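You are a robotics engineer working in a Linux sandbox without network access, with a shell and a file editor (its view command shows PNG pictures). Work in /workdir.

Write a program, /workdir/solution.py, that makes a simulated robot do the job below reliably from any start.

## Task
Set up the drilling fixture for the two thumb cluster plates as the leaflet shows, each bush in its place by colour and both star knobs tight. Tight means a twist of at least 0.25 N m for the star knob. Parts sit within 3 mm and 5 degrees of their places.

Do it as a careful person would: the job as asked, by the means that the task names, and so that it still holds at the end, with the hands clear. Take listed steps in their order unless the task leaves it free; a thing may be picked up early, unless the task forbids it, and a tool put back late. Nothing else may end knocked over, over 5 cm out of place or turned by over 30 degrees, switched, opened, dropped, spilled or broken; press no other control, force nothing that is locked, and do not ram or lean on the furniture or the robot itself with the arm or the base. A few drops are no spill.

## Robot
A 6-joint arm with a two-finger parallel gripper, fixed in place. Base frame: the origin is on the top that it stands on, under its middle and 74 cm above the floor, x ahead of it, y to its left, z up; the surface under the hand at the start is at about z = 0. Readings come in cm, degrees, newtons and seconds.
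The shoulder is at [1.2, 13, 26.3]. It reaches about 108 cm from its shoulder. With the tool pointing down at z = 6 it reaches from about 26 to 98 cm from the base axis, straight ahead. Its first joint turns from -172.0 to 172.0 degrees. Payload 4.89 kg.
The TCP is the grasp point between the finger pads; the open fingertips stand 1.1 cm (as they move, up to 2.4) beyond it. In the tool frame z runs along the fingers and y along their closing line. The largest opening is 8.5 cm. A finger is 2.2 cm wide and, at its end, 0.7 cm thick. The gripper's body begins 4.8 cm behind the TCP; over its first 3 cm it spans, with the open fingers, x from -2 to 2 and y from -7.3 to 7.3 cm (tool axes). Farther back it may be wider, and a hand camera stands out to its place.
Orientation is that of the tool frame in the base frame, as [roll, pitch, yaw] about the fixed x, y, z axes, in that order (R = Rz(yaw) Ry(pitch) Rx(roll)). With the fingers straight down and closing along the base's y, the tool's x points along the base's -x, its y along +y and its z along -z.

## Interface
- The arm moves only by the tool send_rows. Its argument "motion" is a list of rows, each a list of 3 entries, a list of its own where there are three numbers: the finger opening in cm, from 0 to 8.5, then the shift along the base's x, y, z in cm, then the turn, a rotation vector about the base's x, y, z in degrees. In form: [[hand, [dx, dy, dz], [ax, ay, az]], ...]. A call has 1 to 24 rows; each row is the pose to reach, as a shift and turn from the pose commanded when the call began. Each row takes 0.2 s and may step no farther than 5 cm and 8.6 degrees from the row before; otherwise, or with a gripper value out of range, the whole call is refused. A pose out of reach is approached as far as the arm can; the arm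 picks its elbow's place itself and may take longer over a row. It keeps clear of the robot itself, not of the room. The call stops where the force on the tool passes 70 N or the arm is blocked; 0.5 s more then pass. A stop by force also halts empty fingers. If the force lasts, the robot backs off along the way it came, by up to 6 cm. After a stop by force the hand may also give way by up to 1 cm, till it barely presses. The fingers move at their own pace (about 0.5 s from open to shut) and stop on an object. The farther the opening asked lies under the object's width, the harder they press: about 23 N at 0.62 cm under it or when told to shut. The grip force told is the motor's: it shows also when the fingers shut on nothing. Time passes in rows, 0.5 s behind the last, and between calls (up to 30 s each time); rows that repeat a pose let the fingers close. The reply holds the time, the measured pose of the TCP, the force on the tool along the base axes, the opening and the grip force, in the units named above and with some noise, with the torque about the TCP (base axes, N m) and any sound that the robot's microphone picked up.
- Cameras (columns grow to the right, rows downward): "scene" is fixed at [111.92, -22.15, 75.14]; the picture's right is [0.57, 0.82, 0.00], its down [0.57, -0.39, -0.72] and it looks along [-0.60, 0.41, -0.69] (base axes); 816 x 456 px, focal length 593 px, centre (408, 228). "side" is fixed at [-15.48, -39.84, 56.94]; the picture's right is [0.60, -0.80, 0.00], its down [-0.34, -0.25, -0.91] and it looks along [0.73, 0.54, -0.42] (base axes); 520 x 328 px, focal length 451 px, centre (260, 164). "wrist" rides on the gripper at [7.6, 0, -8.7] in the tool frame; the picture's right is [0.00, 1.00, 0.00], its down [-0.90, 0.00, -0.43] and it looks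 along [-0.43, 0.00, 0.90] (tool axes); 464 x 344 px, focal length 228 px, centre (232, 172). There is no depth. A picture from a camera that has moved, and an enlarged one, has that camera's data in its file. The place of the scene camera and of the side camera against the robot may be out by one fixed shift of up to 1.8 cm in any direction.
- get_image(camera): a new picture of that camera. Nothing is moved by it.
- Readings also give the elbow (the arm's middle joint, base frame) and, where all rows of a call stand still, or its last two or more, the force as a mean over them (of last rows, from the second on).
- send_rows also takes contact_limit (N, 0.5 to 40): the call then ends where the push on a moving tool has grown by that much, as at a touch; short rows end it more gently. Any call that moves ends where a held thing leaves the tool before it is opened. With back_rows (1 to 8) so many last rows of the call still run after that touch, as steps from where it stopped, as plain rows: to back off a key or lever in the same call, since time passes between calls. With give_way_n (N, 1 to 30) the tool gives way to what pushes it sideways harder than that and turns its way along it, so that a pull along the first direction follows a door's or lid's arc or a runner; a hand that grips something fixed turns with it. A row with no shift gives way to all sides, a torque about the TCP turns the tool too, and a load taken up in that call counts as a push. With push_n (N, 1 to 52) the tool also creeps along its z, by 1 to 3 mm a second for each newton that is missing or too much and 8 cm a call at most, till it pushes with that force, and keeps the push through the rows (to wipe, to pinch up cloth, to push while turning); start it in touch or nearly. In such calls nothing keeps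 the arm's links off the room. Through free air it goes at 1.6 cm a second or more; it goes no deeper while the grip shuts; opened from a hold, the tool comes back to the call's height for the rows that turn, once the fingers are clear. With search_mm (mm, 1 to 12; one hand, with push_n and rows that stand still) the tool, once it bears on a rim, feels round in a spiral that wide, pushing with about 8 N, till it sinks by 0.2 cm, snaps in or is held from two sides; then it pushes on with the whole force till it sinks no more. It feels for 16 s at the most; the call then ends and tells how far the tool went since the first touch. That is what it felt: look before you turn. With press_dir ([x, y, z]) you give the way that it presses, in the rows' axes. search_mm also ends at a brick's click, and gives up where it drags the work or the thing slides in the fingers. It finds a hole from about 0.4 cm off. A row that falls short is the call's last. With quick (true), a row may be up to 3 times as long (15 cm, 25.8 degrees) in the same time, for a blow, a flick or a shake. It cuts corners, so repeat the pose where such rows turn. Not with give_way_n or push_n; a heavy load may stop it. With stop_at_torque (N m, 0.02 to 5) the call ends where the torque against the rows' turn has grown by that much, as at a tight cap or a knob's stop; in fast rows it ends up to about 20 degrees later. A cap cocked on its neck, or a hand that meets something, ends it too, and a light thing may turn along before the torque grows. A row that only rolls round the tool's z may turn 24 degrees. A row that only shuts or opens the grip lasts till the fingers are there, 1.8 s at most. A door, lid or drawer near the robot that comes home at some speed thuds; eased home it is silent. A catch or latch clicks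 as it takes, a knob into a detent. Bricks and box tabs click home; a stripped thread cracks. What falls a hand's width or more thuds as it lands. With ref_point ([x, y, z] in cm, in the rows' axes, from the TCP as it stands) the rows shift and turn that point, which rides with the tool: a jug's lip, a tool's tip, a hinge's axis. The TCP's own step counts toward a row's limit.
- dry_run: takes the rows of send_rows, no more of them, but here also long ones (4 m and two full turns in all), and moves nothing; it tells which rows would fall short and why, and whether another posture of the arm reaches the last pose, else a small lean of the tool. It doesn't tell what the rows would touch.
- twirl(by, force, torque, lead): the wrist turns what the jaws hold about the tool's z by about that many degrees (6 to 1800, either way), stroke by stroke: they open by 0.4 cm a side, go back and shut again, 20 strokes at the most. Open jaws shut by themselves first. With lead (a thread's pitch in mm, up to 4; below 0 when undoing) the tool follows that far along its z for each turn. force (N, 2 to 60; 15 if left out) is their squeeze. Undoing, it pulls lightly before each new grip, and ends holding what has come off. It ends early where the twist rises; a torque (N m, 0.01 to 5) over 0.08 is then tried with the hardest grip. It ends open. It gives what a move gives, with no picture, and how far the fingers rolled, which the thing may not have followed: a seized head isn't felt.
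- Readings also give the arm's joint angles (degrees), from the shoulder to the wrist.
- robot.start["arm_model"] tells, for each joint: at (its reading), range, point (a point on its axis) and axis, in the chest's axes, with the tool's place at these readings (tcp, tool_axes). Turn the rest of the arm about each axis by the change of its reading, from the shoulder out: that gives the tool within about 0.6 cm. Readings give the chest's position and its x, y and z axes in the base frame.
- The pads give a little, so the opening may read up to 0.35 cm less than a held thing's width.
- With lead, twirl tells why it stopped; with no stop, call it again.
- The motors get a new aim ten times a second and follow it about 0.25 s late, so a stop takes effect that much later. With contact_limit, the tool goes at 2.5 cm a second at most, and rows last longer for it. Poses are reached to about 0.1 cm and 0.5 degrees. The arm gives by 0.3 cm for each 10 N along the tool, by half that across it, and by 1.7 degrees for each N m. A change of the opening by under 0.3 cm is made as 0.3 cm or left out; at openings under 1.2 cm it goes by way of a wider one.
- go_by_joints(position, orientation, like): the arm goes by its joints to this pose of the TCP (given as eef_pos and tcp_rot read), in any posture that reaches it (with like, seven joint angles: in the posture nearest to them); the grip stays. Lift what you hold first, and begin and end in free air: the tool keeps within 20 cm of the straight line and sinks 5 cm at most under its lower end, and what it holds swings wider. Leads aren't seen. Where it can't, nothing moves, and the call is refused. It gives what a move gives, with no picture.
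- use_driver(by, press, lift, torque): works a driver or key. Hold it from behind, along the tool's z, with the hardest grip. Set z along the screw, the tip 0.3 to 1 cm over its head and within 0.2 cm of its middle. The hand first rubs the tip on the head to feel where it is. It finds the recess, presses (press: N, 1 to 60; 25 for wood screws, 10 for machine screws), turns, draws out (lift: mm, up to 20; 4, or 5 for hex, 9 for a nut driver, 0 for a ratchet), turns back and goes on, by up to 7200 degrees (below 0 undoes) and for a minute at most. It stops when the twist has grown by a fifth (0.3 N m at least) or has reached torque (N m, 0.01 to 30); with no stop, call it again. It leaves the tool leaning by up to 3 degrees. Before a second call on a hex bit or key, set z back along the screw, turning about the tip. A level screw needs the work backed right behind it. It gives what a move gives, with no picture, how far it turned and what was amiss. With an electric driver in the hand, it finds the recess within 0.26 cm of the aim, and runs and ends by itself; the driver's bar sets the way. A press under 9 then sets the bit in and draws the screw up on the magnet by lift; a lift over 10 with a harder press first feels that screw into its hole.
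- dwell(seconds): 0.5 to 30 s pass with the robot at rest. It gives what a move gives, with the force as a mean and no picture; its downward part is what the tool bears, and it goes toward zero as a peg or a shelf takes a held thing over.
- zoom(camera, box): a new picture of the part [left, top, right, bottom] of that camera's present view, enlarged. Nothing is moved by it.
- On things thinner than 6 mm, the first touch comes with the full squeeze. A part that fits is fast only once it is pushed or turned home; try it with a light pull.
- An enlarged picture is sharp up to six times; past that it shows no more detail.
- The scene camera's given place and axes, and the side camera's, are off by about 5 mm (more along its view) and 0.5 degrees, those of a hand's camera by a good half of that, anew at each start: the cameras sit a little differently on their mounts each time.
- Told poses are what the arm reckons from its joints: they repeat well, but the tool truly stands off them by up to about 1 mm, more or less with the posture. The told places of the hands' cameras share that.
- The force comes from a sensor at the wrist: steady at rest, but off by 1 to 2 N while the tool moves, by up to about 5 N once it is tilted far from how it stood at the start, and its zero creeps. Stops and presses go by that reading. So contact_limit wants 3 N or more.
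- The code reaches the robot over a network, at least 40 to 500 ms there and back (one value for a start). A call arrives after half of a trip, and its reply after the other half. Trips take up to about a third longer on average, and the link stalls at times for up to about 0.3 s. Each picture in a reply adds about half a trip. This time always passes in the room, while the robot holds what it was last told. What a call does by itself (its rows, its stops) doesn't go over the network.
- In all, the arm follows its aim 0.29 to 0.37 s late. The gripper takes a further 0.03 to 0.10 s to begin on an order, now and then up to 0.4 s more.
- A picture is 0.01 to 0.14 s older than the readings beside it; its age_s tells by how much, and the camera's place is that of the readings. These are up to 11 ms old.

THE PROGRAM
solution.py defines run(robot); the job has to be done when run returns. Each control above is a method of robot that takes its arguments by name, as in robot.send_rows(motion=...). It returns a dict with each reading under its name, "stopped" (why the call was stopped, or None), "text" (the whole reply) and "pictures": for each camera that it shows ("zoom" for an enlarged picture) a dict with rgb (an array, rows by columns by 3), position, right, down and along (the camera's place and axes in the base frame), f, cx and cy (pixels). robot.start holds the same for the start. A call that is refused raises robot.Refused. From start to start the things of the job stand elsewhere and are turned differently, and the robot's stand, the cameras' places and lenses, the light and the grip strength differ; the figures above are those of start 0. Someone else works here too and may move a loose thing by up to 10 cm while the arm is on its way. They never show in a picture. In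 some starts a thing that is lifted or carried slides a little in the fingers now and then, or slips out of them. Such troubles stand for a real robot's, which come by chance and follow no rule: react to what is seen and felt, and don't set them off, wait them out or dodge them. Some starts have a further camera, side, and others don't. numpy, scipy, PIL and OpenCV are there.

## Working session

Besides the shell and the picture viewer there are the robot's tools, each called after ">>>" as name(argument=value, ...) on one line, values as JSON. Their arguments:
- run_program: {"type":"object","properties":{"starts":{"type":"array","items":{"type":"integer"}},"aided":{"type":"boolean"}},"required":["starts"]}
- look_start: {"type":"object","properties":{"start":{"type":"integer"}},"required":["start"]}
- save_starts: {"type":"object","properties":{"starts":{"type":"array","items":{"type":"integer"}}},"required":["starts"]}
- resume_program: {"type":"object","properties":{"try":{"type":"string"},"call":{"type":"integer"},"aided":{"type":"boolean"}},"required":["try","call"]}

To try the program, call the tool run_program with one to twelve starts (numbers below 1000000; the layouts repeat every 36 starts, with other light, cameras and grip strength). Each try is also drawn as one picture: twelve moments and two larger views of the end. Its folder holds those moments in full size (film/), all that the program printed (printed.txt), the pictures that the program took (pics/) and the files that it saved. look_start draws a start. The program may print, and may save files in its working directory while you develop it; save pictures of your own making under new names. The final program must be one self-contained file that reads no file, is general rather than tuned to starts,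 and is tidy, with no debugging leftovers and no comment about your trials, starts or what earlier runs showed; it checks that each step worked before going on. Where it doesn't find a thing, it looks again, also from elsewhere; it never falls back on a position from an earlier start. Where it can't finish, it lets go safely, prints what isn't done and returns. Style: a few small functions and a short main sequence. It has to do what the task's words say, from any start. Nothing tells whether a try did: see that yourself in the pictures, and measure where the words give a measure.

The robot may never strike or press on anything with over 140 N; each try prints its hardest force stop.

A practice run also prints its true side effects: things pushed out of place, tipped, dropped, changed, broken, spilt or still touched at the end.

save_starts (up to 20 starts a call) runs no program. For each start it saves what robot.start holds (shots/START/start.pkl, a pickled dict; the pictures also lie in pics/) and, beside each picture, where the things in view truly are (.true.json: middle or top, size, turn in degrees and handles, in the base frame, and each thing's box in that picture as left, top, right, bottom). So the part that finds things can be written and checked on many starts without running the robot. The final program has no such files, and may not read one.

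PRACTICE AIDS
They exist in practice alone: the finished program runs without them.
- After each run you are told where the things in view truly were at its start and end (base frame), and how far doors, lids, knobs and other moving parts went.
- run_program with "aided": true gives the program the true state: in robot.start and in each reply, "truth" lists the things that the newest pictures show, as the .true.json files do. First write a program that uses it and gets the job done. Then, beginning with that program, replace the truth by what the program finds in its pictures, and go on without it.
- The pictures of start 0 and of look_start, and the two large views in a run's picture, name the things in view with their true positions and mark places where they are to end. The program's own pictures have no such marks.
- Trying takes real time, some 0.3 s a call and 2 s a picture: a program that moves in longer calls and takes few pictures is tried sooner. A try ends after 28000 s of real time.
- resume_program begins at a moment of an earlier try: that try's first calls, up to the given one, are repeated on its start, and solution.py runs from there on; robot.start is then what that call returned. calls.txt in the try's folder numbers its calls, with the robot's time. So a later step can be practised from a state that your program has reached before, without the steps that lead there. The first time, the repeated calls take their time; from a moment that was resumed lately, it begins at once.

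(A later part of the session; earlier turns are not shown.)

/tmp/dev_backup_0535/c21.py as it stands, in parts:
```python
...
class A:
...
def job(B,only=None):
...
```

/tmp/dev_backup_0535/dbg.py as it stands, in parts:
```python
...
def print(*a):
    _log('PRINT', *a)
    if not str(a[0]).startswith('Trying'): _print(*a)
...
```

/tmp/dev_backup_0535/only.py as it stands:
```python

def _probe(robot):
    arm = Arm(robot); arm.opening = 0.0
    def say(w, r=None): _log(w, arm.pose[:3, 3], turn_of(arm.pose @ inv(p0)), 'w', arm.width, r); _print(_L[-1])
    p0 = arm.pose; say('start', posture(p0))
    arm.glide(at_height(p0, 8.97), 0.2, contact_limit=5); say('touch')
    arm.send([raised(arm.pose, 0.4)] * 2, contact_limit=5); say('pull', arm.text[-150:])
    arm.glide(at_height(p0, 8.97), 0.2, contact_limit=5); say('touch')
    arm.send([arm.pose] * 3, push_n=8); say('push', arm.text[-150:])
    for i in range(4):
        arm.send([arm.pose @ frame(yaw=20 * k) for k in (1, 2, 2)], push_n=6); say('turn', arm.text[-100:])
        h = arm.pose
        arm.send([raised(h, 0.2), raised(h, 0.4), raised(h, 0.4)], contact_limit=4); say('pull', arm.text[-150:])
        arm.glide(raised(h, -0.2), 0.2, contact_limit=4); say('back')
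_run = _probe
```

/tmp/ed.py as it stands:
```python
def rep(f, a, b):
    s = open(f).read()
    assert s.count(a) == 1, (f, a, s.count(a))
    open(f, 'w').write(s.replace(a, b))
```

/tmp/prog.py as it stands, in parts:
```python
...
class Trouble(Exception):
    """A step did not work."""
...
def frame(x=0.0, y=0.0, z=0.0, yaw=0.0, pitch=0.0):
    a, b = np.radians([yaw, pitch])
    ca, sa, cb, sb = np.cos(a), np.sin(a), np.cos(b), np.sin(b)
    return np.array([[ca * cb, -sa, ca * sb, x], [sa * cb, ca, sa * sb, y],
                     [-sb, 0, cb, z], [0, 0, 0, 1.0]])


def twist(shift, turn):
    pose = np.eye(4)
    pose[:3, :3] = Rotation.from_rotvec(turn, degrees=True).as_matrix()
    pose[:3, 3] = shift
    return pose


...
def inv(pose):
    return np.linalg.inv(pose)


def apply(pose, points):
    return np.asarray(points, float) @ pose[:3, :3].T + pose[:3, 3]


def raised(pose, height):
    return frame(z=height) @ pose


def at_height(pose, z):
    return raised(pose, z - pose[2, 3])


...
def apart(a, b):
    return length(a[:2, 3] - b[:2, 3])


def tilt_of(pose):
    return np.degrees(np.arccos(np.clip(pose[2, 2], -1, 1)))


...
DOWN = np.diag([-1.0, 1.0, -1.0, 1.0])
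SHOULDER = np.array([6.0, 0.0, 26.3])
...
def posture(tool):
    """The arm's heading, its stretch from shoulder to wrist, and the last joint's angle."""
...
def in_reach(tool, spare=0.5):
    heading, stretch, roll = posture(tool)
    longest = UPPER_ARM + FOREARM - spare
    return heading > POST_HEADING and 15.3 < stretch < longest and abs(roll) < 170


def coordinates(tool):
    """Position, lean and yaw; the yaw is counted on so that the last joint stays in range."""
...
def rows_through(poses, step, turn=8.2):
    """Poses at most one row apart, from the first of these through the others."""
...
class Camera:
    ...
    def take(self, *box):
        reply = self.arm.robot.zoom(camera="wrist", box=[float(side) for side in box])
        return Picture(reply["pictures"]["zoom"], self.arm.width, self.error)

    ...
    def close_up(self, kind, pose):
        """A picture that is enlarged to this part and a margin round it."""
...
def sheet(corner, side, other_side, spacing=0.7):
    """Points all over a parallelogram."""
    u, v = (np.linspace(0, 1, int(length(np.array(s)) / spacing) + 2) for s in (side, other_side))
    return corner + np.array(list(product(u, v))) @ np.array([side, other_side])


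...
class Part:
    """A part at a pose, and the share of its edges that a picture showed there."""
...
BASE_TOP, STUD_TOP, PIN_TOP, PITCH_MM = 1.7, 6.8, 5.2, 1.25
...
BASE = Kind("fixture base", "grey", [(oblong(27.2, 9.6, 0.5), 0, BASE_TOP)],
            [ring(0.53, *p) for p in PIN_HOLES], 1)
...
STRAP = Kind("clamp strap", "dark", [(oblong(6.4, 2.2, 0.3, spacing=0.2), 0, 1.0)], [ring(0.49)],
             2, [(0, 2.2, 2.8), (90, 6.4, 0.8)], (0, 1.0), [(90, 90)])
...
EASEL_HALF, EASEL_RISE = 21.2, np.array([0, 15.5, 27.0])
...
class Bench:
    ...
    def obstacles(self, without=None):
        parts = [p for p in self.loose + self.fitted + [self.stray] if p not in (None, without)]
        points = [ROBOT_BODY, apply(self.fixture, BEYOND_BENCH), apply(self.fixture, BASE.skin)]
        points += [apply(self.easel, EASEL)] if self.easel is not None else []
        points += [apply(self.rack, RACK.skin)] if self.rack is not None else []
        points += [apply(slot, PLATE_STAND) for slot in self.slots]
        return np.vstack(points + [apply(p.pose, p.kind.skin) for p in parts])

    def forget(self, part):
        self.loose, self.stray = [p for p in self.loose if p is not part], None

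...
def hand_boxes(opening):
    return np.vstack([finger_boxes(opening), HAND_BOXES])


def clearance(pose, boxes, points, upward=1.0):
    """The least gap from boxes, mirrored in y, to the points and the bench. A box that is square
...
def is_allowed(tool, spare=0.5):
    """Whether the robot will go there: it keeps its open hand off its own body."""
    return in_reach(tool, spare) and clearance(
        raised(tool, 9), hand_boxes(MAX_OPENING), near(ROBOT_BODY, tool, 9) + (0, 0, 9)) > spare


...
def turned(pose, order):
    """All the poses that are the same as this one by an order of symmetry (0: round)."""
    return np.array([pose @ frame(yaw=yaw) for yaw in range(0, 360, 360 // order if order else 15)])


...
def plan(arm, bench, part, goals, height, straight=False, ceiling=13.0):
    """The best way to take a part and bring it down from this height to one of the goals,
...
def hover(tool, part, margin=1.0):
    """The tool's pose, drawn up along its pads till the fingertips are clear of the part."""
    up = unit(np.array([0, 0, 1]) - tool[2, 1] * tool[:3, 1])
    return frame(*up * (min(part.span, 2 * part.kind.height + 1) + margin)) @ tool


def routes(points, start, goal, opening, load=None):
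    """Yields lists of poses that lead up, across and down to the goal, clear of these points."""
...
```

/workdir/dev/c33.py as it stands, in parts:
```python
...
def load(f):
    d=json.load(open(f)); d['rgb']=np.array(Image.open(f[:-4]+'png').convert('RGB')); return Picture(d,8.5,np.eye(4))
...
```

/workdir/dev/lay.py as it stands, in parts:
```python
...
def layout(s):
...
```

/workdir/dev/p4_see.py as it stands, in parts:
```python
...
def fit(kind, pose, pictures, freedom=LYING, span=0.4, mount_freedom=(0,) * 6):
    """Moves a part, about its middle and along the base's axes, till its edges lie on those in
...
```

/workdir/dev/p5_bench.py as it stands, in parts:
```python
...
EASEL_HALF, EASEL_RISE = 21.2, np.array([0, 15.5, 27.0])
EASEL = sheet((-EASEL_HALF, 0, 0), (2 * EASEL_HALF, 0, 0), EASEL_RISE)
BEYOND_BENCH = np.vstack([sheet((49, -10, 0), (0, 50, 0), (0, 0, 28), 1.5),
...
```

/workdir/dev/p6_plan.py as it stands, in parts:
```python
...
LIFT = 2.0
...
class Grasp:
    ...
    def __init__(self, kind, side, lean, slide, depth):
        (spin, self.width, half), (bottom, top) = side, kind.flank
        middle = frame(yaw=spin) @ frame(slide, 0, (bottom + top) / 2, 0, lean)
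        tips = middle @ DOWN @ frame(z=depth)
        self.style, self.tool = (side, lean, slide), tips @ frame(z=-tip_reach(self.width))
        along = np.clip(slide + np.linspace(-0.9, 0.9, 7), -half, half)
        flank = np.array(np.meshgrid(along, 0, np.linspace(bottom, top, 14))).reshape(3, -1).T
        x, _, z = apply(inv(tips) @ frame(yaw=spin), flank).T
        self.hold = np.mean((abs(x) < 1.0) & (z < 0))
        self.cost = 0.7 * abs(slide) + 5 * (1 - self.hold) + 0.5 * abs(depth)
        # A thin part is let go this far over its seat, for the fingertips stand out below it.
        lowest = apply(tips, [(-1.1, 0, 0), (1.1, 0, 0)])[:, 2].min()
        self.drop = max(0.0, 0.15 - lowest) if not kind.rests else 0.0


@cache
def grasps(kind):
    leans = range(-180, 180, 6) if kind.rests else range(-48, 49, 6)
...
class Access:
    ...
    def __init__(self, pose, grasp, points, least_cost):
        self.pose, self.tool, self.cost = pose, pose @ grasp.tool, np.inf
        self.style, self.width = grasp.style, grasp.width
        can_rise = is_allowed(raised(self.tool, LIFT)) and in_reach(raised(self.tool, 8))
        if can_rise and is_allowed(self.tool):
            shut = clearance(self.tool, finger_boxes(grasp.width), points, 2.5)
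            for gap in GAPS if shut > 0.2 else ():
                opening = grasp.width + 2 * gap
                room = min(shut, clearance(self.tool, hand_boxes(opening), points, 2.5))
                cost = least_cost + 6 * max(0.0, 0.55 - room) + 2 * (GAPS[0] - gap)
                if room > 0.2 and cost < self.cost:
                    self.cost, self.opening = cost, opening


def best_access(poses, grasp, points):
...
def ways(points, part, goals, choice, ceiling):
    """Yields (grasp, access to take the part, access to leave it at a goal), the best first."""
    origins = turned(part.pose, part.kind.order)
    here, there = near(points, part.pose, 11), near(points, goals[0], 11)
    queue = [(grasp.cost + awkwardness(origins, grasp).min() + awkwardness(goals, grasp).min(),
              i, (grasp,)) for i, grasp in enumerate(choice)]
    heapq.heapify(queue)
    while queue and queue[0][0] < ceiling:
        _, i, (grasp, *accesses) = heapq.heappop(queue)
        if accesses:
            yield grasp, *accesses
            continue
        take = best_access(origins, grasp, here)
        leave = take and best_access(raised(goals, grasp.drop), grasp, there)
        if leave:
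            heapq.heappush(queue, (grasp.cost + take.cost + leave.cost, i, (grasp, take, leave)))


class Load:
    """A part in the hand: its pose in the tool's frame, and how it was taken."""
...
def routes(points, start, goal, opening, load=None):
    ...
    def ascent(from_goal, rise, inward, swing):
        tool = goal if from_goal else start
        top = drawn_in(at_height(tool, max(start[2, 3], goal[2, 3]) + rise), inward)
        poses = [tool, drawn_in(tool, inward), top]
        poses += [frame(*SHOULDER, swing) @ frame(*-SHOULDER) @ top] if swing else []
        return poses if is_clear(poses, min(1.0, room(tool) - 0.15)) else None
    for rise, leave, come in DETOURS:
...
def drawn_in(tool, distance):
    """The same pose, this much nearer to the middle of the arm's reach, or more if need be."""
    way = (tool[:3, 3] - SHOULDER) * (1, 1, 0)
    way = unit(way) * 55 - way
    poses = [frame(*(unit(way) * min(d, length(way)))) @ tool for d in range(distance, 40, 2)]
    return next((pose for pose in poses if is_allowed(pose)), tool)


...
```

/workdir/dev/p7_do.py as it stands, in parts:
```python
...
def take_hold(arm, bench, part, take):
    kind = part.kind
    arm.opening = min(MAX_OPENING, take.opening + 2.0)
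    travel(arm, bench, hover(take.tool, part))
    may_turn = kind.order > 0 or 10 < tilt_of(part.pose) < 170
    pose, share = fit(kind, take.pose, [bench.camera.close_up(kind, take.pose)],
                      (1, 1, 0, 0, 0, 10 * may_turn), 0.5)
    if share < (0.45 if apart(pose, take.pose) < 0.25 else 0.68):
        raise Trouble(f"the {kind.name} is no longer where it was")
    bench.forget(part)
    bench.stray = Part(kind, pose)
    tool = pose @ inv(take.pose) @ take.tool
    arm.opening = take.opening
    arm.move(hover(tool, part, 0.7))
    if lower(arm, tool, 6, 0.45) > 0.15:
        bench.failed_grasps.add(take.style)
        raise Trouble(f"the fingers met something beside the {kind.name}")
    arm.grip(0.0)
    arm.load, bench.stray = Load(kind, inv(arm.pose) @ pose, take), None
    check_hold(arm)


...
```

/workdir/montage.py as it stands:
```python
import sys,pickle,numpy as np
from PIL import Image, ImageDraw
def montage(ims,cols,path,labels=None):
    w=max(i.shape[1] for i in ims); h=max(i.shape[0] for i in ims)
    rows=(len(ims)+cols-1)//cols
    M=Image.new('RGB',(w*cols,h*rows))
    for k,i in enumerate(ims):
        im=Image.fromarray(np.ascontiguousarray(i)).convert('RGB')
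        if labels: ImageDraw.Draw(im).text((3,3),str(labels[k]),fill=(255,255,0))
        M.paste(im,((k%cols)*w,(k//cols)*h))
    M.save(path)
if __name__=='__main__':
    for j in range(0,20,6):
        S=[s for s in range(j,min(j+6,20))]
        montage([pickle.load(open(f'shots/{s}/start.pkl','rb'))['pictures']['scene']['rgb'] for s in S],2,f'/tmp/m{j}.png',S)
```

```bash
cd /workdir/dev; cat > /tmp/e1.py <<'E'
from ed import rep
f='/workdir/dev/p6_plan.py'
rep(f,'''        self.drop = max(0.0, 0.15 - lowest) if not kind.rests else 0.0
''','''        self.drop = max(0.0, 0.15 - lowest) if not kind.rests else 0.0
        # Pads that meet a strap a little askew roll it into line with themselves.
        rolls = (0, -6, 6) if kind is STRAP and spin == 0 else (0,)
        self.rolls = [twist(kind.middle, (roll, 0, 0)) @ frame(*-kind.middle) for roll in rolls]
''')
rep(f,'''        take = best_access(origins, grasp, here)
''','''        take = best_access(np.vstack([origins @ roll for roll in grasp.rolls]), grasp, here)
''')
rep(f,'''        top = drawn_in(at_height(tool, max(start[2, 3], goal[2, 3]) + rise), inward)
        poses = [tool, drawn_in(tool, inward), top]
        poses += [frame(*SHOULDER, swing) @ frame(*-SHOULDER) @ top] if swing else []
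''','''        swung = frame(*SHOULDER, swing) @ frame(*-SHOULDER) @ tool
        top = at_height(swung, max(start[2, 3], goal[2, 3]) + rise)
        poses = [tool, drawn_in(swung, inward), drawn_in(top, inward)]
''')
f='/workdir/dev/p7_do.py'
rep(f,'''    pose, share = fit(kind, take.pose, [bench.camera.close_up(kind, take.pose)],
                      (1, 1, 0, 0, 0, 10 * may_turn), 0.5)
    if share < (0.45 if apart(pose, take.pose) < 0.25 else 0.68):
        raise Trouble(f"the {kind.name} is no longer where it was")
    bench.forget(part)
    bench.stray = Part(kind, pose)
    tool = pose @ inv(take.pose) @ take.tool
''','''    pose, share = fit(kind, part.pose, [bench.camera.close_up(kind, part.pose)],
                      (1, 1, 0, 0, 0, 10 * may_turn), 0.5)
    if share < (0.45 if apart(pose, part.pose) < 0.25 else 0.68):
        raise Trouble(f"the {kind.name} is no longer where it was")
    bench.forget(part)
    bench.stray, moved = Part(kind, pose), pose @ inv(part.pose)
    tool = moved @ take.tool
''')
rep(f,'''Load(kind, inv(arm.pose) @ pose, take), None''','''Load(kind, inv(arm.pose) @ moved @ take.pose, take), None''')
E
cp -r /workdir/dev /tmp/dev_bak_0710; PYTHONPATH=/tmp python3 /tmp/e1.py; sed -n 138,186p p4_see.py; python3 -c "
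from c21 import *
print(job(layout(34),[STRAP]))"
```

```text
FREE = (0.5, 0.5, 0.5, 6, 6, 6)


def fit(kind, pose, pictures, freedom=LYING, span=0.4, mount_freedom=(0,) * 6):
    """Moves a part, about its middle and along the base's axes, till its edges lie on those in
    the pictures. Returns its pose and the share of its edges that were found there."""
    if span > 0.25:
        pose = frame(*best_shift(kind, pose, pictures, span)) @ pose
    centre = frame(*apply(pose, kind.middle))
    mount = inv(pictures[0].told) @ pictures[0].camera
    spread = np.r_[freedom, mount_freedom].astype(float)
    free = np.flatnonzero(spread)

    def settle(x):
        change = np.zeros(12)
        change[free] = x * spread[free]
        for picture in pictures if any(mount_freedom) else []:
            picture.correct(mount @ twist(change[6:9], change[9:]))
        return centre @ twist(change[:3], change[3:6]) @ inv(centre) @ pose

    def misses(x, seen):
        moved = settle(x)
        return np.concatenate([((p.pixels(apply(moved, points)) - edges) * normals).sum(1)
                               for p, points, edges, normals, _ in seen])
    x, share = np.zeros(len(free)), 0.0
    for span in np.geomspace(max(0.12, span / 2), 0.04, 6):
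        moved, seen = settle(x), []
        for p in pictures:
            points, tangents = visible_edges(kind, moved, p)
            if len(points):
                seen.append((p, points, *nearest_edges(
                    p, apply(moved, points), tangents @ moved[:3, :3].T, span)))
        weights = np.concatenate([s[4] for s in seen] + [[]])
        if np.isfinite(weights).sum() < 12:
            return pose, 0.0
        pixel = length(centre[:3, 3] - pictures[0].eye) / pictures[0].focal
        miss = misses(x, seen)
        slopes = np.array([misses(x + 1e-3 * e, seen) - miss for e in np.eye(len(x))]).T / 1e-3
        step = np.zeros(len(x))
        for soft in np.array([0.8, 0.5, 0.3, 0.3]) * max(span / pixel, 2.0):
            w = np.nan_to_num(weights) / (1 + ((miss + slopes @ step) / soft) ** 2) ** 2
            w *= (pixel / 0.05) ** 2 / max(1.0, len(w) / 100)
            step = -np.linalg.solve(slopes.T @ (w[:, None] * slopes) + 0.05 * np.eye(len(x)),
                                    slopes.T @ (w * miss) + 0.05 * x)
        x = x + step
        share = np.nanmean(weights * (abs(miss + slopes @ step) < max(1.0, 0.035 / pixel)))
    return settle(x), share


['cla l6 t1.4 p0.0 2s']
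```

```bash
cd /workdir/dev; cat > c37.py <<'E'
from c21 import *
B=layout(34); T=B.fixture
part=[p for p in B.loose if p.kind is STRAP and p.middle[1]>40][0]
goal=T@frame(9.8,0,4.3); goals=turned(goal,2)
pts=B.obstacles(without=part)
a=A(); a.pose=frame(*T[:2,3],25,0)@DOWN
take,leave=plan(a,B,part,goals,STUD_TOP+1.2-4.3,False,8.0)
print(take.style,take.cost,take.opening,tilt_of(take.pose),coordinates(take.tool).round(1),posture(take.tool))
come=next(routes(B.obstacles(),a.pose,hover(take.tool,part),take.opening))
for t_ in rows_through([a.pose,*come,take.tool],3,9):
    print(apply(inv(T),t_[:3,3]).round(1),np.round(posture(t_),1),is_allowed(t_,.2),np.array([clearance(t_,b[None],pts) for b in hand_boxes(take.opening)]).round(1))
E
python3 c37.py; cat only.py; (timeout 200 python3 c35.py 1 150 > /tmp/s1.txt &) ; timeout 200 python3 c35.py 2 150 > /tmp/s2.txt; sleep 8; cat /tmp/s1.txt /tmp/s2.txt | cut -c1-4 | sort | uniq -c; grep FAIL /tmp/s1.txt /tmp/s2.txt
```

```text
((0, 2.2, 2.8), 0, -0.6) 1.390007878229383 3.4000000000000004 6.000000000000086 [ 86.2  47.2   2.8   3.7  -4.7   0.  128. ] (np.float64(21.781737407500955), np.float64(79.57884624763095), np.float64(-106.1340516264457))
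[ 2.3  1.2 25. ] [ 6.9 48.8 -1.2] True [9. 9. 9. 9. 9. 9. 9. 9.]
[ 4.6  2.4 25. ] [ 7.7 50.9 -8.4] True [9. 9. 9. 9. 9. 9. 9. 9.]
[ 6.9  3.5 25. ] [  8.5  53.1 -15.7] True [9. 9. 9. 9. 9. 9. 9. 9.]
[ 9.2  4.7 25. ] [  9.2  55.3 -23. ] True [9. 9. 9. 9. 9. 9. 9. 9.]
[11.4  5.9 25. ] [  9.9  57.5 -30.4] True [9. 9. 9. 9. 9. 9. 9. 9.]
[13.7  7.1 25. ] [ 10.5  59.8 -37.9] True [9. 9. 9. 9. 9. 9. 9. 9.]
[16.   8.2 25. ] [ 11.1  62.  -45.4] True [9. 9. 9. 9. 9. 9. 9. 9.]
[18.3  9.4 25. ] [ 11.6  64.3 -52.9] True [9. 9. 9. 9. 9. 9. 9. 9.]
[20.6 10.6 25. ] [ 12.1  66.5 -60.4] True [9. 9. 9. 9. 9. 9. 9. 9.]
[22.9 11.8 25. ] [ 12.6  68.8 -68. ] True [9. 9. 9. 9. 9. 9. 9. 9.]
[25.2 12.9 25. ] [ 13.   71.1 -75.7] True [9. 9. 9. 9. 9. 9. 9. 9.]
[27.5 14.1 25. ] [ 13.4  73.4 -83.3] True [9. 9. 9. 9. 9. 9. 9. 9.]
[29.8 15.3 25. ] [ 13.8  75.7 -91. ] True [9. 9. 9. 9. 9. 9. 9. 9.]
[32.  16.5 25. ] [ 14.2  78.  -98.7] True [9.  9.  9.  7.6 9.  9.  8.7 9. ]
[34.3 17.7 25. ] [  14.5   80.3 -106.4] True [8.6 8.1 7.1 5.9 9.  9.  6.  9. ]
[34.6 17.8 22.1] [  14.6   79.9 -106.3] True [8.3 7.8 7.  5.7 9.  9.  5.9 9. ]
[34.9 17.9 19.2] [  14.6   79.5 -106.3] True [8.  7.7 6.9 5.4 9.  8.7 5.6 9. ]
[35.1 18.  16.4] [  14.6   79.3 -106.3] True [7.3 7.7 6.7 5.3 9.  7.6 5.3 9. ]
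[35.4 18.1 13.5] [  14.7   79.2 -106.3] True [6.7 6.7 6.4 5.2 9.  6.7 5.  9. ]
[35.6 18.2 10.6] [  14.7   79.1 -106.2] True [5.1 5.8 6.1 5.2 8.6 5.8 4.8 9. ]
[35.9 18.3  7.7] [  14.7   79.2 -106.2] True [3.7 4.  5.3 5.1 8.2 5.  4.8 8.7]
[36.2 18.5  4.8] [  14.7   79.4 -106.2] True [2.3 2.9 3.3 4.8 8.1 5.1 4.7 8.1]
[34.9 21.   4.8] [  16.5   79.3 -106.2] True [2.3 2.9 4.2 3.4 6.4 3.9 5.2 6.2]
[33.6 23.5  4.8] [  18.2   79.2 -106.2] True [2.3 2.9 3.  1.7 4.8 2.7 5.8 4.3]
[32.3 26.   4.8] [  20.    79.3 -106.2] True [2.3 2.9 2.4 0.7 3.2 1.8 5.3 2.4]
[31.  28.5  4.8] [  21.7   79.4 -106.2] True [ 2.3  2.9  2.8 -0.2  1.7  2.   4.4  0.6]
[31.2 28.7  2.8] [  21.8   79.6 -106.1] True [0.3 0.9 3.4 0.4 1.7 2.7 4.4 0.6]

LEAFLET = LEAFLET[7:8]
LEAFLET[0] = (STRAP, STUDS, 1.8, STUD_TOP)
_S['verbose'] = True; _S['sim'] = 330
      5 FAIL
    154 ok  
/tmp/s1.txt:FAIL relay 6 star knob [24.6 31.4] beside 7.5 behind 12.3 yaw 154 r 99 16s
/tmp/s1.txt:FAIL relay 6 clamp strap [21.2 28.8] beside 4.2 behind 9.7 yaw 4 r 94 26s
/tmp/s1.txt:FAIL relay 1 clamp strap [37.6 32.4] beside 15.9 behind 14.2 yaw 179 r 100 17s
/tmp/s2.txt:FAIL relay 7 clamp strap [26.8 30.9] beside 5.7 behind 11.4 yaw 140 r 93 47s
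/tmp/s2.txt:FAIL relay 1 gold bush [28.8 28.6] beside 7.1 behind 10.4 yaw 73 r 90 39s
```

```bash
cd /workdir; ls shots/34 shots/34/pics; ls runs | tail -20; ls runs/*_start34 runs/*_start34/pics | head -80
```

```text
shots/34:
pics
start.pkl

shots/34/pics:
000_scene.json
000_scene.png
000_scene.true.json
000_side.json
000_side.png
000_side.true.json
000_wrist.json
000_wrist.png
000_wrist.true.json
033_start75
033_start76
033_start77
033_start78
033_start79
034_start0
034_start2
034_start22
034_start24
034_start25
034_start26
035_start28
035_start29
035_start30
035_start31
035_start32
035_start33
035_start34
035_start35
036_start34
runs/035_start34:
calls.txt
film
film.png
pics
printed.txt
solution.py

runs/035_start34/pics:
000_scene.json
000_scene.png
000_side.json
000_side.png
000_wrist.json
000_wrist.png
006_zoom.json
006_zoom.png
007_zoom.json
007_zoom.png
011_zoom.json
011_zoom.png
012_zoom.json
012_zoom.png
016_zoom.json
016_zoom.png
017_zoom.json
017_zoom.png
020_zoom.json
020_zoom.png
021_zoom.json
021_zoom.png
025_zoom.json
025_zoom.png
026_zoom.json
026_zoom.png
029_zoom.json
029_zoom.png
030_zoom.json
030_zoom.png
036_zoom.json
036_zoom.png
037_zoom.json
037_zoom.png
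042_zoom.json
042_zoom.png
043_zoom.json
043_zoom.png
047_zoom.json
047_zoom.png
049_zoom.json
049_zoom.png
056_zoom.json
056_zoom.png
062_zoom.json
062_zoom.png
073_zoom.json
073_zoom.png
080_zoom.json
080_zoom.png
086_zoom.json
086_zoom.png
092_zoom.json
092_zoom.png
103_zoom.json
103_zoom.png
110_zoom.json
110_zoom.png
116_zoom.json
116_zoom.png
122_zoom.json
122_zoom.png
130_zoom.json
130_zoom.png
135_zoom.json
135_zoom.png
146_zoom.json
146_zoom.png
153_zoom.json
153_zoom.png
158_zoom.json
```

```bash
cd /workdir/dev; cat > c38.py <<'E'
from c21 import *
import json
B=layout(34); T=B.fixture
out=[]
for cam in ('scene','side'):
    im=cv2.imread(f'/workdir/shots/34/pics/000_{cam}.png'); J=json.load(open(f'/workdir/shots/34/pics/000_{cam}.json'))
    k=1224/im.shape[1]; im=cv2.resize(im,None,fx=k,fy=k,interpolation=cv2.INTER_CUBIC)
    def px(p):
        d=p-np.array(J['position']); z=d@J['along']; return np.c_[(d@J['right']/z*J['f']+J['cx'])*k,(d@J['down']/z*J['f']+J['cy'])*k].astype(np.int32)
    c=apply(B.easel,np.array([(-EASEL_HALF,0,0),(EASEL_HALF,0,0),(EASEL_HALF,15.5,27),(-EASEL_HALF,15.5,27)]))
    cv2.polylines(im,[px(c)],True,(0,255,0),1); out.append(im)
cv2.imwrite('/tmp/d.png',np.vstack(out))
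E
python3 c38.py
```

```text
(no output)
```

View /tmp/d.png

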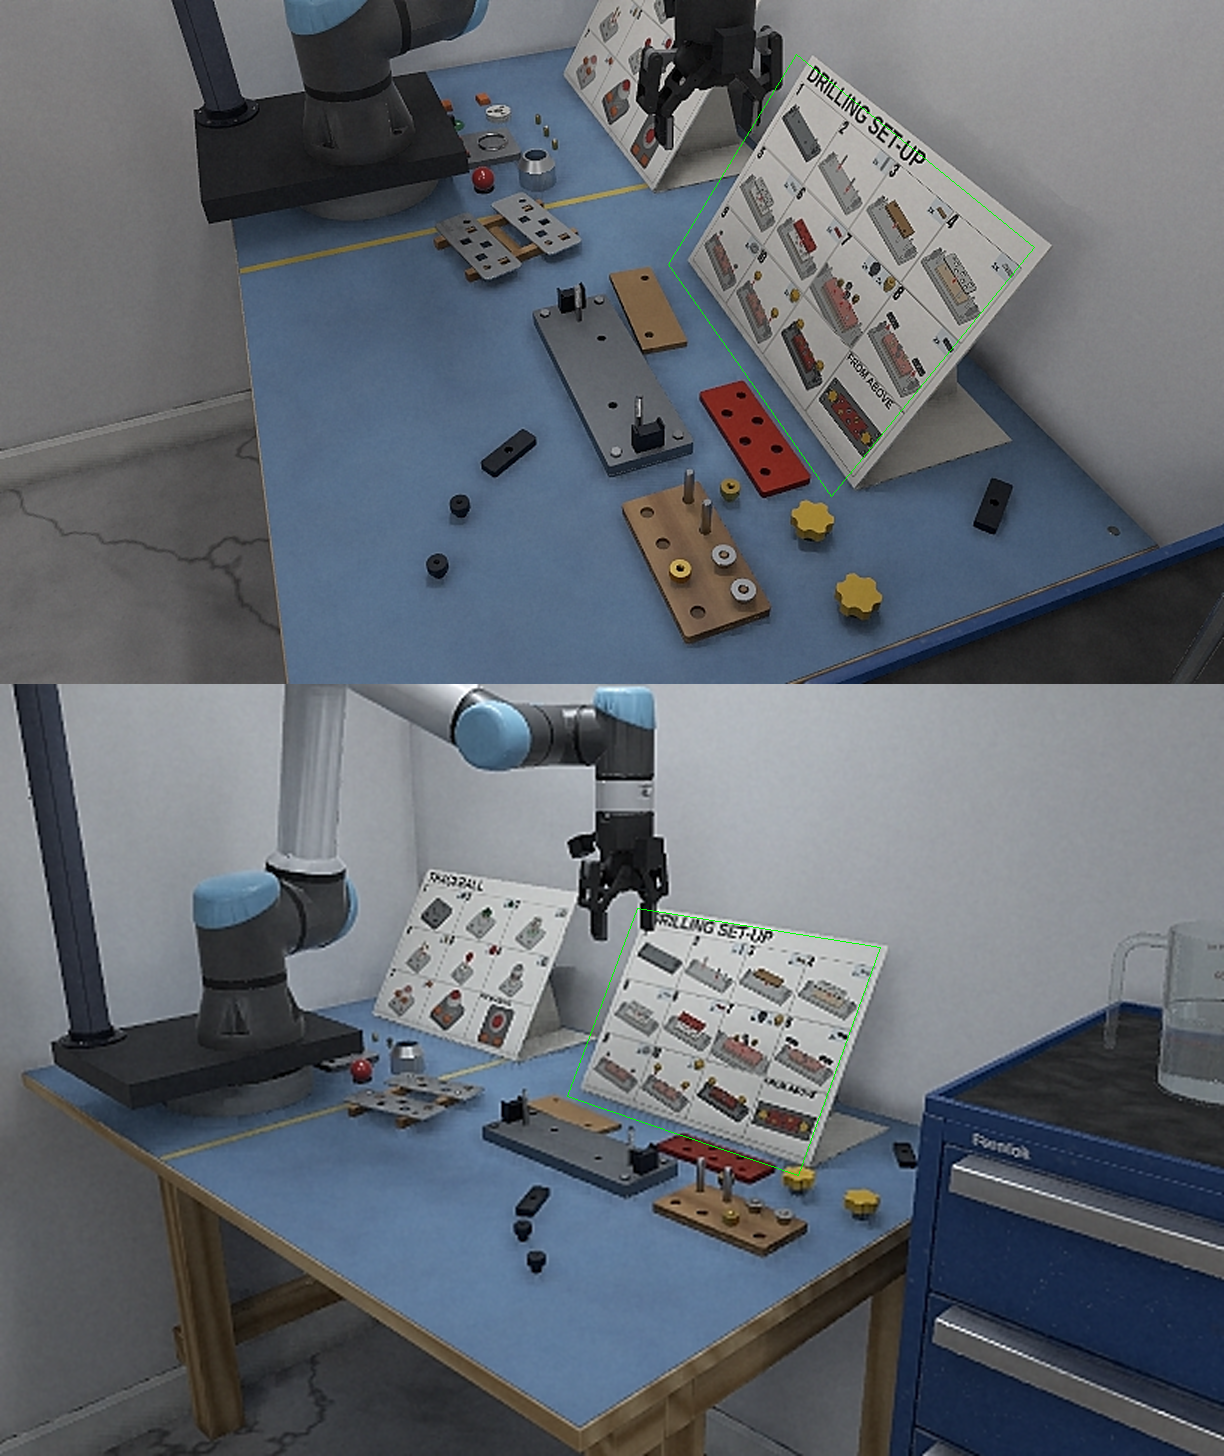

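```bash
cd /workdir/dev; cat > c38.py <<'E'
from c21 import *
import json
B=layout(34); T=B.fixture
out=[]
for cam in ('scene',):
    im=cv2.imread(f'/workdir/shots/34/pics/000_{cam}.png'); J=json.load(open(f'/workdir/shots/34/pics/000_{cam}.json'))
    k=1632/im.shape[1]; im=cv2.resize(im,None,fx=k,fy=k,interpolation=cv2.INTER_CUBIC)
    def px(p):
        d=p-np.array(J['position']); z=d@J['along']; return np.c_[(d@J['right']/z*J['f']+J['cx'])*k,(d@J['down']/z*J['f']+J['cy'])*k].astype(np.int32)
    c=apply(B.easel,np.array([(-EASEL_HALF,0,0),(EASEL_HALF,0,0),(EASEL_HALF,15.5,27),(-EASEL_HALF,15.5,27)]))
    cv2.polylines(im,[px(c)],True,(0,255,0),1)
    for p in B.loose+[Part(BASE,T)]:
        cv2.polylines(im,[px(apply(p.pose,np.c_[p.kind.outline,np.full(len(p.kind.outline),p.kind.height)]))],True,(0,255,0),1)
    out.append(im[40:,500:1500])
cv2.imwrite('/tmp/d.png',np.vstack(out))
E
python3 c38.py
```

```text
(no output)
```

View /tmp/d.png

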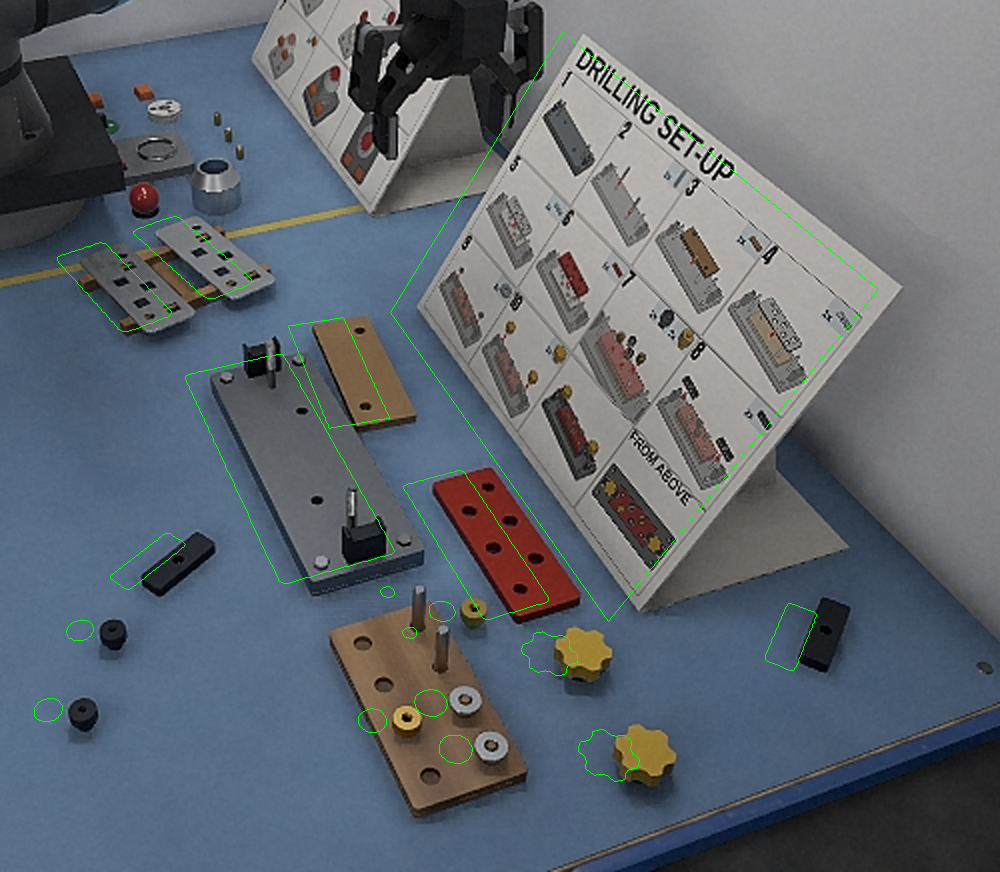

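```bash
cd /workdir/dev; cat > /tmp/e1.py <<'E'
from ed import rep
f='/workdir/dev/p6_plan.py'
rep(f,'''        can_rise = is_allowed(raised(self.tool, LIFT)) and in_reach(raised(self.tool, 8))
        if can_rise and is_allowed(self.tool):
''','''        tools = self.tool, raised(self.tool, LIFT)
        if in_reach(raised(self.tool, 8)) and all(map(is_allowed, tools)):
''')
rep(f,'''                room = min(shut, clearance(self.tool, hand_boxes(opening), points, 2.5))
''','''                room = min(shut, *(clearance(t, hand_boxes(opening), points, 2.5) for t in tools))
''')
f='/workdir/dev/p5_bench.py'
rep(f,'''EASEL = sheet((-EASEL_HALF, 0, 0), (2 * EASEL_HALF, 0, 0), EASEL_RISE)''',
'''EASEL = sheet((-EASEL_HALF - 0.4, 0, 0), (2 * EASEL_HALF + 0.8, 0, 0), EASEL_RISE)''')
E
PYTHONPATH=/tmp python3 /tmp/e1.py; python3 c37.py | sed -n '1p;18,40p'; (python3 c21.py $(seq 0 17) > /tmp/s1.txt &); python3 c21.py $(seq 18 35) > /tmp/s2.txt; sleep 20; cat /tmp/s1.txt /tmp/s2.txt
```

```text
((0, 2.2, 2.8), -6, -2) 1.48158012960744 3.4000000000000004 6.000000000000086 [ 87.2  45.9   3.    8.4  -1.    0.  128.3] (np.float64(19.234754798472608), np.float64(80.21717269652271), np.float64(-108.83060518056367))
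[35.7 16.5 19.3] [  12.    80.2 -109. ] True [7.7 7.5 6.1 4.9 9.  9.  4.7 8.6]
[36.  16.6 16.4] [  12.1   80.  -109. ] True [7.5 7.2 5.9 4.7 9.  9.  4.5 8.3]
[36.2 16.7 13.5] [  12.1   79.8 -109. ] True [7.  6.9 5.7 4.5 8.9 8.2 4.3 8.1]
[36.5 16.8 10.7] [  12.1   79.8 -108.9] True [4.6 5.3 5.5 4.4 8.6 7.3 4.  7.8]
[36.8 16.9  7.8] [  12.2   79.9 -108.9] True [2.6 2.9 5.1 4.2 8.4 6.4 3.8 7.6]
[37.  17.   4.9] [  12.2   80.  -108.9] True [2.2 2.5 2.5 4.1 8.1 5.7 3.7 7.3]
[35.8 19.6  4.9] [  13.9   79.9 -108.9] True [2.3 3.  4.5 4.6 7.3 4.5 4.4 8. ]
[34.5 22.1  4.9] [  15.7   79.9 -108.9] True [2.3 3.  3.6 3.  5.8 3.6 5.  6.3]
[33.3 24.7  4.9] [  17.4   79.9 -108.9] True [2.3 3.  2.7 1.5 4.5 2.6 5.8 4.5]
[32.  27.2  4.9] [  19.2   80.  -108.9] True [2.3 2.9 2.5 0.6 3.2 1.6 5.2 2.7]
[32.2 27.4  3. ] [  19.2   80.2 -108.8] True [0.3 1.  3.1 0.6 3.3 2.2 5.2 2.5]
0 thu l18 t0.6 p2.3 | thu l12 t0.4 p2.1 | gol l0 t0.0 p0.1 3s | gol l0 t0.0 p0.0 2s | bla l0 t0.0 p0.0 3s | bla l0 t0.0 p1.0 4s | cla l0 t0.1 p0.0 2s | cla l0 t0.0 p1.1 2s | cla l0 t0.0 p1.1 2s
1 thu l6 t0.2 p1.7 | gol l0 t0.0 p0.0 2s | gol l0 t0.0 p0.0 2s | bla l0 t0.0 p0.0 2s | bla l0 t0.0 p1.0 3s
2 thu l24 t0.8 p2.8 | gol l0 t0.0 p0.0 2s | gol l12 t0.6 p0.4 5s | bla l0 t0.0 p0.0 2s | bla l0 t0.0 p1.0 3s
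3 thu l6 t0.3 p1.7 | gol l0 t0.0 p0.1 2s | gol l0 t0.0 p0.0 2s | bla l0 t0.0 p0.0 3s | bla l0 t0.0 p1.0 3s
4 gol l0 t0.0 p0.0 2s | gol l0 t0.0 p0.0 2s | bla l0 t0.0 p0.0 2s | bla l0 t0.0 p1.0 3s | cla l12 t0.7 p0.4
5 gol l0 t0.0 p0.1 2s | gol l0 t0.1 p0.0 3s | bla l0 t0.0 p0.0 2s | bla l0 t0.0 p1.0 5s | STAR KNOB  at [ 11. -16.] relay l12/12 t0.4 tilt0 ok 1s
6 gol l0 t0.0 p0.1 2s | gol l0 t0.0 p0.1 2s | bla l0 t0.0 p0.0 2s | bla l0 t0.0 p1.0 3s | cla l0 t0.0 p1.1 2s | STAR KNOB  at [  8. -16.] relay l12/12 t0.4 tilt0 ok 1s | STAR KNOB  at [ 11. -16.] relay l24/24 t1.4 tilt0 ok 1s
7 gol l0 t0.0 p0.1 2s | gol l0 t0.0 p0.0 2s | bla l0 t0.0 p0.0 2s | bla l0 t0.0 p1.0 3s | cla l0 t0.0 p1.1 2s | STAR KNOB  at [ 11. -16.] relay l6/6 t0.2 tilt0 ok 1s
8 thu l12 t0.6 p1.8 | thu l18 t0.7 p2.3 | DRILL TEMPLATE  at [21. 14.] relay l0/0 t0.0 tilt0 STUCK 3s | gol l0 t0.0 p0.0 2s | gol l0 t0.0 p0.0 2s | bla l0 t0.2 p0.0 3s | bla l0 t0.1 p1.0 4s
9 thu l48 t1.6 p3.6 | gol l0 t0.0 p0.1 2s | gol l0 t0.0 p0.1 2s | bla l0 t0.0 p0.0 2s | bla l0 t0.3 p1.0 6s | cla l0 t0.0 p1.1 2s | cla l0 t0.0 p1.1 2s
10 thu l12 t0.5 p2.2 | gol l0 t0.0 p0.1 2s | gol l0 t0.0 p0.1 2s | bla l0 t0.0 p0.0 2s | bla l0 t0.0 p1.0 3s
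11 gol l0 t0.3 p0.1 3s | gol l0 t0.1 p0.0 2s | bla l0 t0.0 p0.0 2s | bla l0 t0.0 p1.0 3s | STAR KNOB  at [ 13. -16.] relay l6/6 t0.2 tilt0 ok 1s
12 thu l18 t0.7 p2.3 | THUMB CLUSTER PLATE push[42, 42, 48, 48, 36, 36, 42, 42, 48, 48, 36, 36, 54, 42, 42, 48, 48, 36, 36, 54] 3s | gol l0 t0.0 p0.1 2s | gol l0 t0.0 p0.0 2s | bla l0 t0.0 p1.0 3s
13 thu l12 t0.5 p2.1 | gol l0 t0.0 p0.1 2s | gol l0 t0.0 p0.0 2s | bla l0 t0.0 p1.0 2s
14 gol l0 t0.0 p0.0 2s | BLACK BUSH  15s | cla l6 t1.3 p0.0
15 thu l12 t0.4 p1.8 | gol l0 t0.0 p0.0 2s | bla l0 t0.0 p1.0 3s
16 thu l18 t0.7 p2.4 | gol l0 t0.0 p0.1 2s | gol l0 t0.0 p0.0 2s | bla l0 t0.0 p1.0 3s | cla l18 t1.0 p0.6
17 thu l6 t0.3 p1.5 | gol l0 t0.3 p0.1 3s | gol l0 t0.2 p0.0 3s | BLACK BUSH  8s | STAR KNOB  at [  8. -16.] relay l6/6 t0.2 tilt0 ok 1s | STAR KNOB  at [ 13. -16.] relay l12/12 t0.5 tilt0 ok 1s
18 gol l0 t0.0 p0.0 3s | gol l0 t0.1 p0.0 3s | bla l0 t0.0 p0.0 3s | bla l0 t0.0 p1.0 3s | cla l12 t2.0 p0.9 5s
19 gol l0 t0.0 p0.1 3s | gol l0 t0.1 p0.0 3s | bla l0 t0.0 p0.0 2s | bla l0 t0.0 p0.3 4s | STAR KNOB  at [ 11. -16.] relay l6/6 t0.2 tilt0 ok 1s | STAR KNOB  at [ 11. -16.] relay l12/12 t0.4 tilt0 ok 1s
20 gol l0 t0.0 p0.1 2s | gol l0 t0.1 p0.0 3s | bla l0 t0.0 p1.0 3s
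21 thu l18 t1.0 p2.4 | THUMB CLUSTER PLATE push[42, 42, 48, 36, 36, 54, 42, 42, 48, 48, 36, 36, 54, 42, 42, 48, 48, 36, 36, 54] at [ -3. -16.] relay l48/48 t3.0 tilt0 ok 2s | gol l0 t0.0 p0.1 2s | gol l0 t0.1 p0.1 2s | bla l0 t0.0 p1.0 2s
22 thu l6 t0.2 p1.7 | gol l0 t0.0 p0.1 2s | gol l0 t0.0 p0.1 2s | bla l0 t0.0 p1.0 2s | STAR KNOB  at [  8. -16.] relay l12/12 t0.5 tilt0 ok 1s
23 gol l0 t0.1 p0.0 2s | bla l0 t0.0 p1.0 2s | cla l6 t0.4 p0.4 | STAR KNOB  at [ 13. -16.] relay l6/6 t0.2 tilt0 ok 1s
24 BACKING BOARD  at [-5. 13.] relay l0/0 t0.0 tilt0 STUCK 4s | thu l24 t0.9 p2.8 | THUMB CLUSTER PLATE push[42, 42, 48, 48, 42, 42, 48, 48, 54, 42, 42, 48, 48, 54] 3s | gol l0 t0.0 p0.1 2s | gol l12 t0.7 p0.5 6s | bla l0 t0.0 p0.0 2s | bla l0 t0.0 p1.0 3s | cla l0 t0.0 p0.0 5s | CLAMP STRAP  at [22. 10.] relay l18/18 t2.5 tilt0 ok 10s
25 thu l30 t1.3 p3.1 | gol l0 t0.0 p0.1 2s | gol l0 t0.1 p0.1 2s | bla l0 t0.0 p1.0 3s
26 gol l0 t0.1 p0.1 2s | gol l0 t0.0 p0.0 2s | bla l0 t0.0 p1.0 3s | STAR KNOB  at [ -1. -16.] relay l12/12 t0.4 tilt0 ok 1s
27 thu l24 t0.9 p2.5 | gol l0 t0.0 p0.1 2s | gol l0 t0.0 p0.0 2s | bla l0 t0.0 p1.0 3s | STAR KNOB  at [  9. -16.] relay l6/6 t0.2 tilt0 ok 1s | STAR KNOB  at [ 13. -16.] relay l12/12 t0.4 tilt0 ok 1s
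28 gol l0 t0.0 p0.1 2s | gol l0 t0.0 p0.0 2s | bla l0 t0.0 p0.0 2s | bla l0 t0.1 p1.0 3s | CLAMP STRAP  at [ 11. -16.] relay l18/18 t1.0 tilt0 ok 3s | STAR KNOB  at [ 13. -16.] relay l18/18 t0.7 tilt0 ok 1s
29 thu l12 t0.4 p1.8 | THUMB CLUSTER PLATE push[42, 42, 48, 48, 36, 36, 54, 42, 42, 48, 48, 36, 36, 54, 42, 42, 48, 48, 36, 36, 54] at [-15.  12.] relay l36/36 t2.3 tilt0 ok 2s | gol l0 t0.3 p0.0 3s | gol l6 t0.4 p0.2 4s | bla l0 t0.0 p0.0 2s | bla l0 t0.0 p1.0 3s
30 gol l0 t0.3 p0.0 5s | bla l0 t0.0 p1.0 2s | STAR KNOB  at [ 11. -16.] relay l12/12 t0.5 tilt0 ok 1s
31 thu l12 t0.4 p2.1 | gol l0 t0.0 p0.1 2s | bla l0 t0.1 p1.0 3s | STAR KNOB  at [  8. -16.] relay l12/12 t0.5 tilt0 ok 1s
32 thu l18 t0.6 p2.3 | gol l0 t0.0 p0.0 2s | bla l0 t0.0 p0.0 2s | bla l0 t0.0 p1.0 3s
33 gol l0 t0.0 p0.1 2s | gol l0 t0.0 p0.0 2s | bla l0 t0.0 p1.0 3s
34 thu l18 t0.6 p2.3 | thu l6 t0.2 p1.5 | gol l0 t0.2 p0.1 3s | gol l0 t0.1 p0.0 2s | bla l0 t0.0 p1.0 3s | cla l8 t1.5 p0.2 3s
35 gol l0 t0.0 p0.1 2s | gol l0 t0.0 p0.0 2s | bla l0 t0.0 p0.0 2s | bla l0 t0.1 p1.0 3s | CLAMP STRAP  17s | STAR KNOB  at [ 11. -16.] relay l24/24 t1.4 tilt0 ok 1s
```

```bash
cd /workdir/dev; head -20 devlib.py; for s in 8 14 17 24 35; do ls -d ../runs/*_start$s ../runs/*_start$((s+36)) ../runs/*_start$((s+72)) 2>/dev/null | tr '\n' ' '; echo; done
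```

```text
import pickle,glob,sys,json
sys.path.append('/workdir')
from montage import montage
src=''.join(open(f).read() for f in sorted(glob.glob('/workdir/dev/p[0-9]_*.py')))
open('/tmp/prog.py','w').write(src); sys.path.append('/tmp')
from prog import *
np.set_printoptions(precision=2,suppress=True,linewidth=200)
COL=dict(dark=(0,0,0),grey=(200,200,200),yellow=(255,255,0),red=(255,0,0),wood=(160,100,30),bench=(60,110,200))
def paint(C): return np.clip(sum(C[k][...,None]*np.array(v) for k,v in COL.items()),0,255).astype(np.uint8)
def surveys():
    for f in sorted(glob.glob('/workdir/runs/009*/log.pkl'))+sorted(glob.glob('/workdir/runs/008*/log.pkl')):
        D=pickle.load(open(f,'rb'))
        for l in D['log']: l['P']=Picture(l['pic'],l['w'],np.eye(4))
        D['name']=f.split('/')[-2][9:]; D['S']=[l['P'] for l in D['log'] if l['tag']=='s']; D['bench']=bench_colour(D['S'])
        yield D
NAMED={'backing board':BOARD,'thumb cluster plate':PLATE,'drill template':TEMPLATE,'clamp strap':STRAP,'clamp washer':WASHER,'locating pin':PIN,'wide drill bush':GOLD_BUSH,'narrow drill bush':BLACK_BUSH,'star knob':KNOB}
def overlay(P,items,gain=1.3):
    im=np.clip(255*(P.rgb/255)**.8*gain/1.3,0,255).astype(np.uint8).copy()
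    for kind,pose,col in items:
        pts,_=visible_edges(kind,pose,P)
../runs/009_start8 ../runs/013_start8 ../runs/020_start8 ../runs/022_start44 
../runs/008_start14 ../runs/013_start14 ../runs/021_start14 ../runs/022_start50 
../runs/003_start17 ../runs/009_start17 ../runs/021_start17 ../runs/023_start53 
../runs/026_start24 ../runs/027_start24 ../runs/028_start24 ../runs/029_start24 ../runs/030_start24 ../runs/032_start60 ../runs/034_start24 
../runs/035_start35 
```

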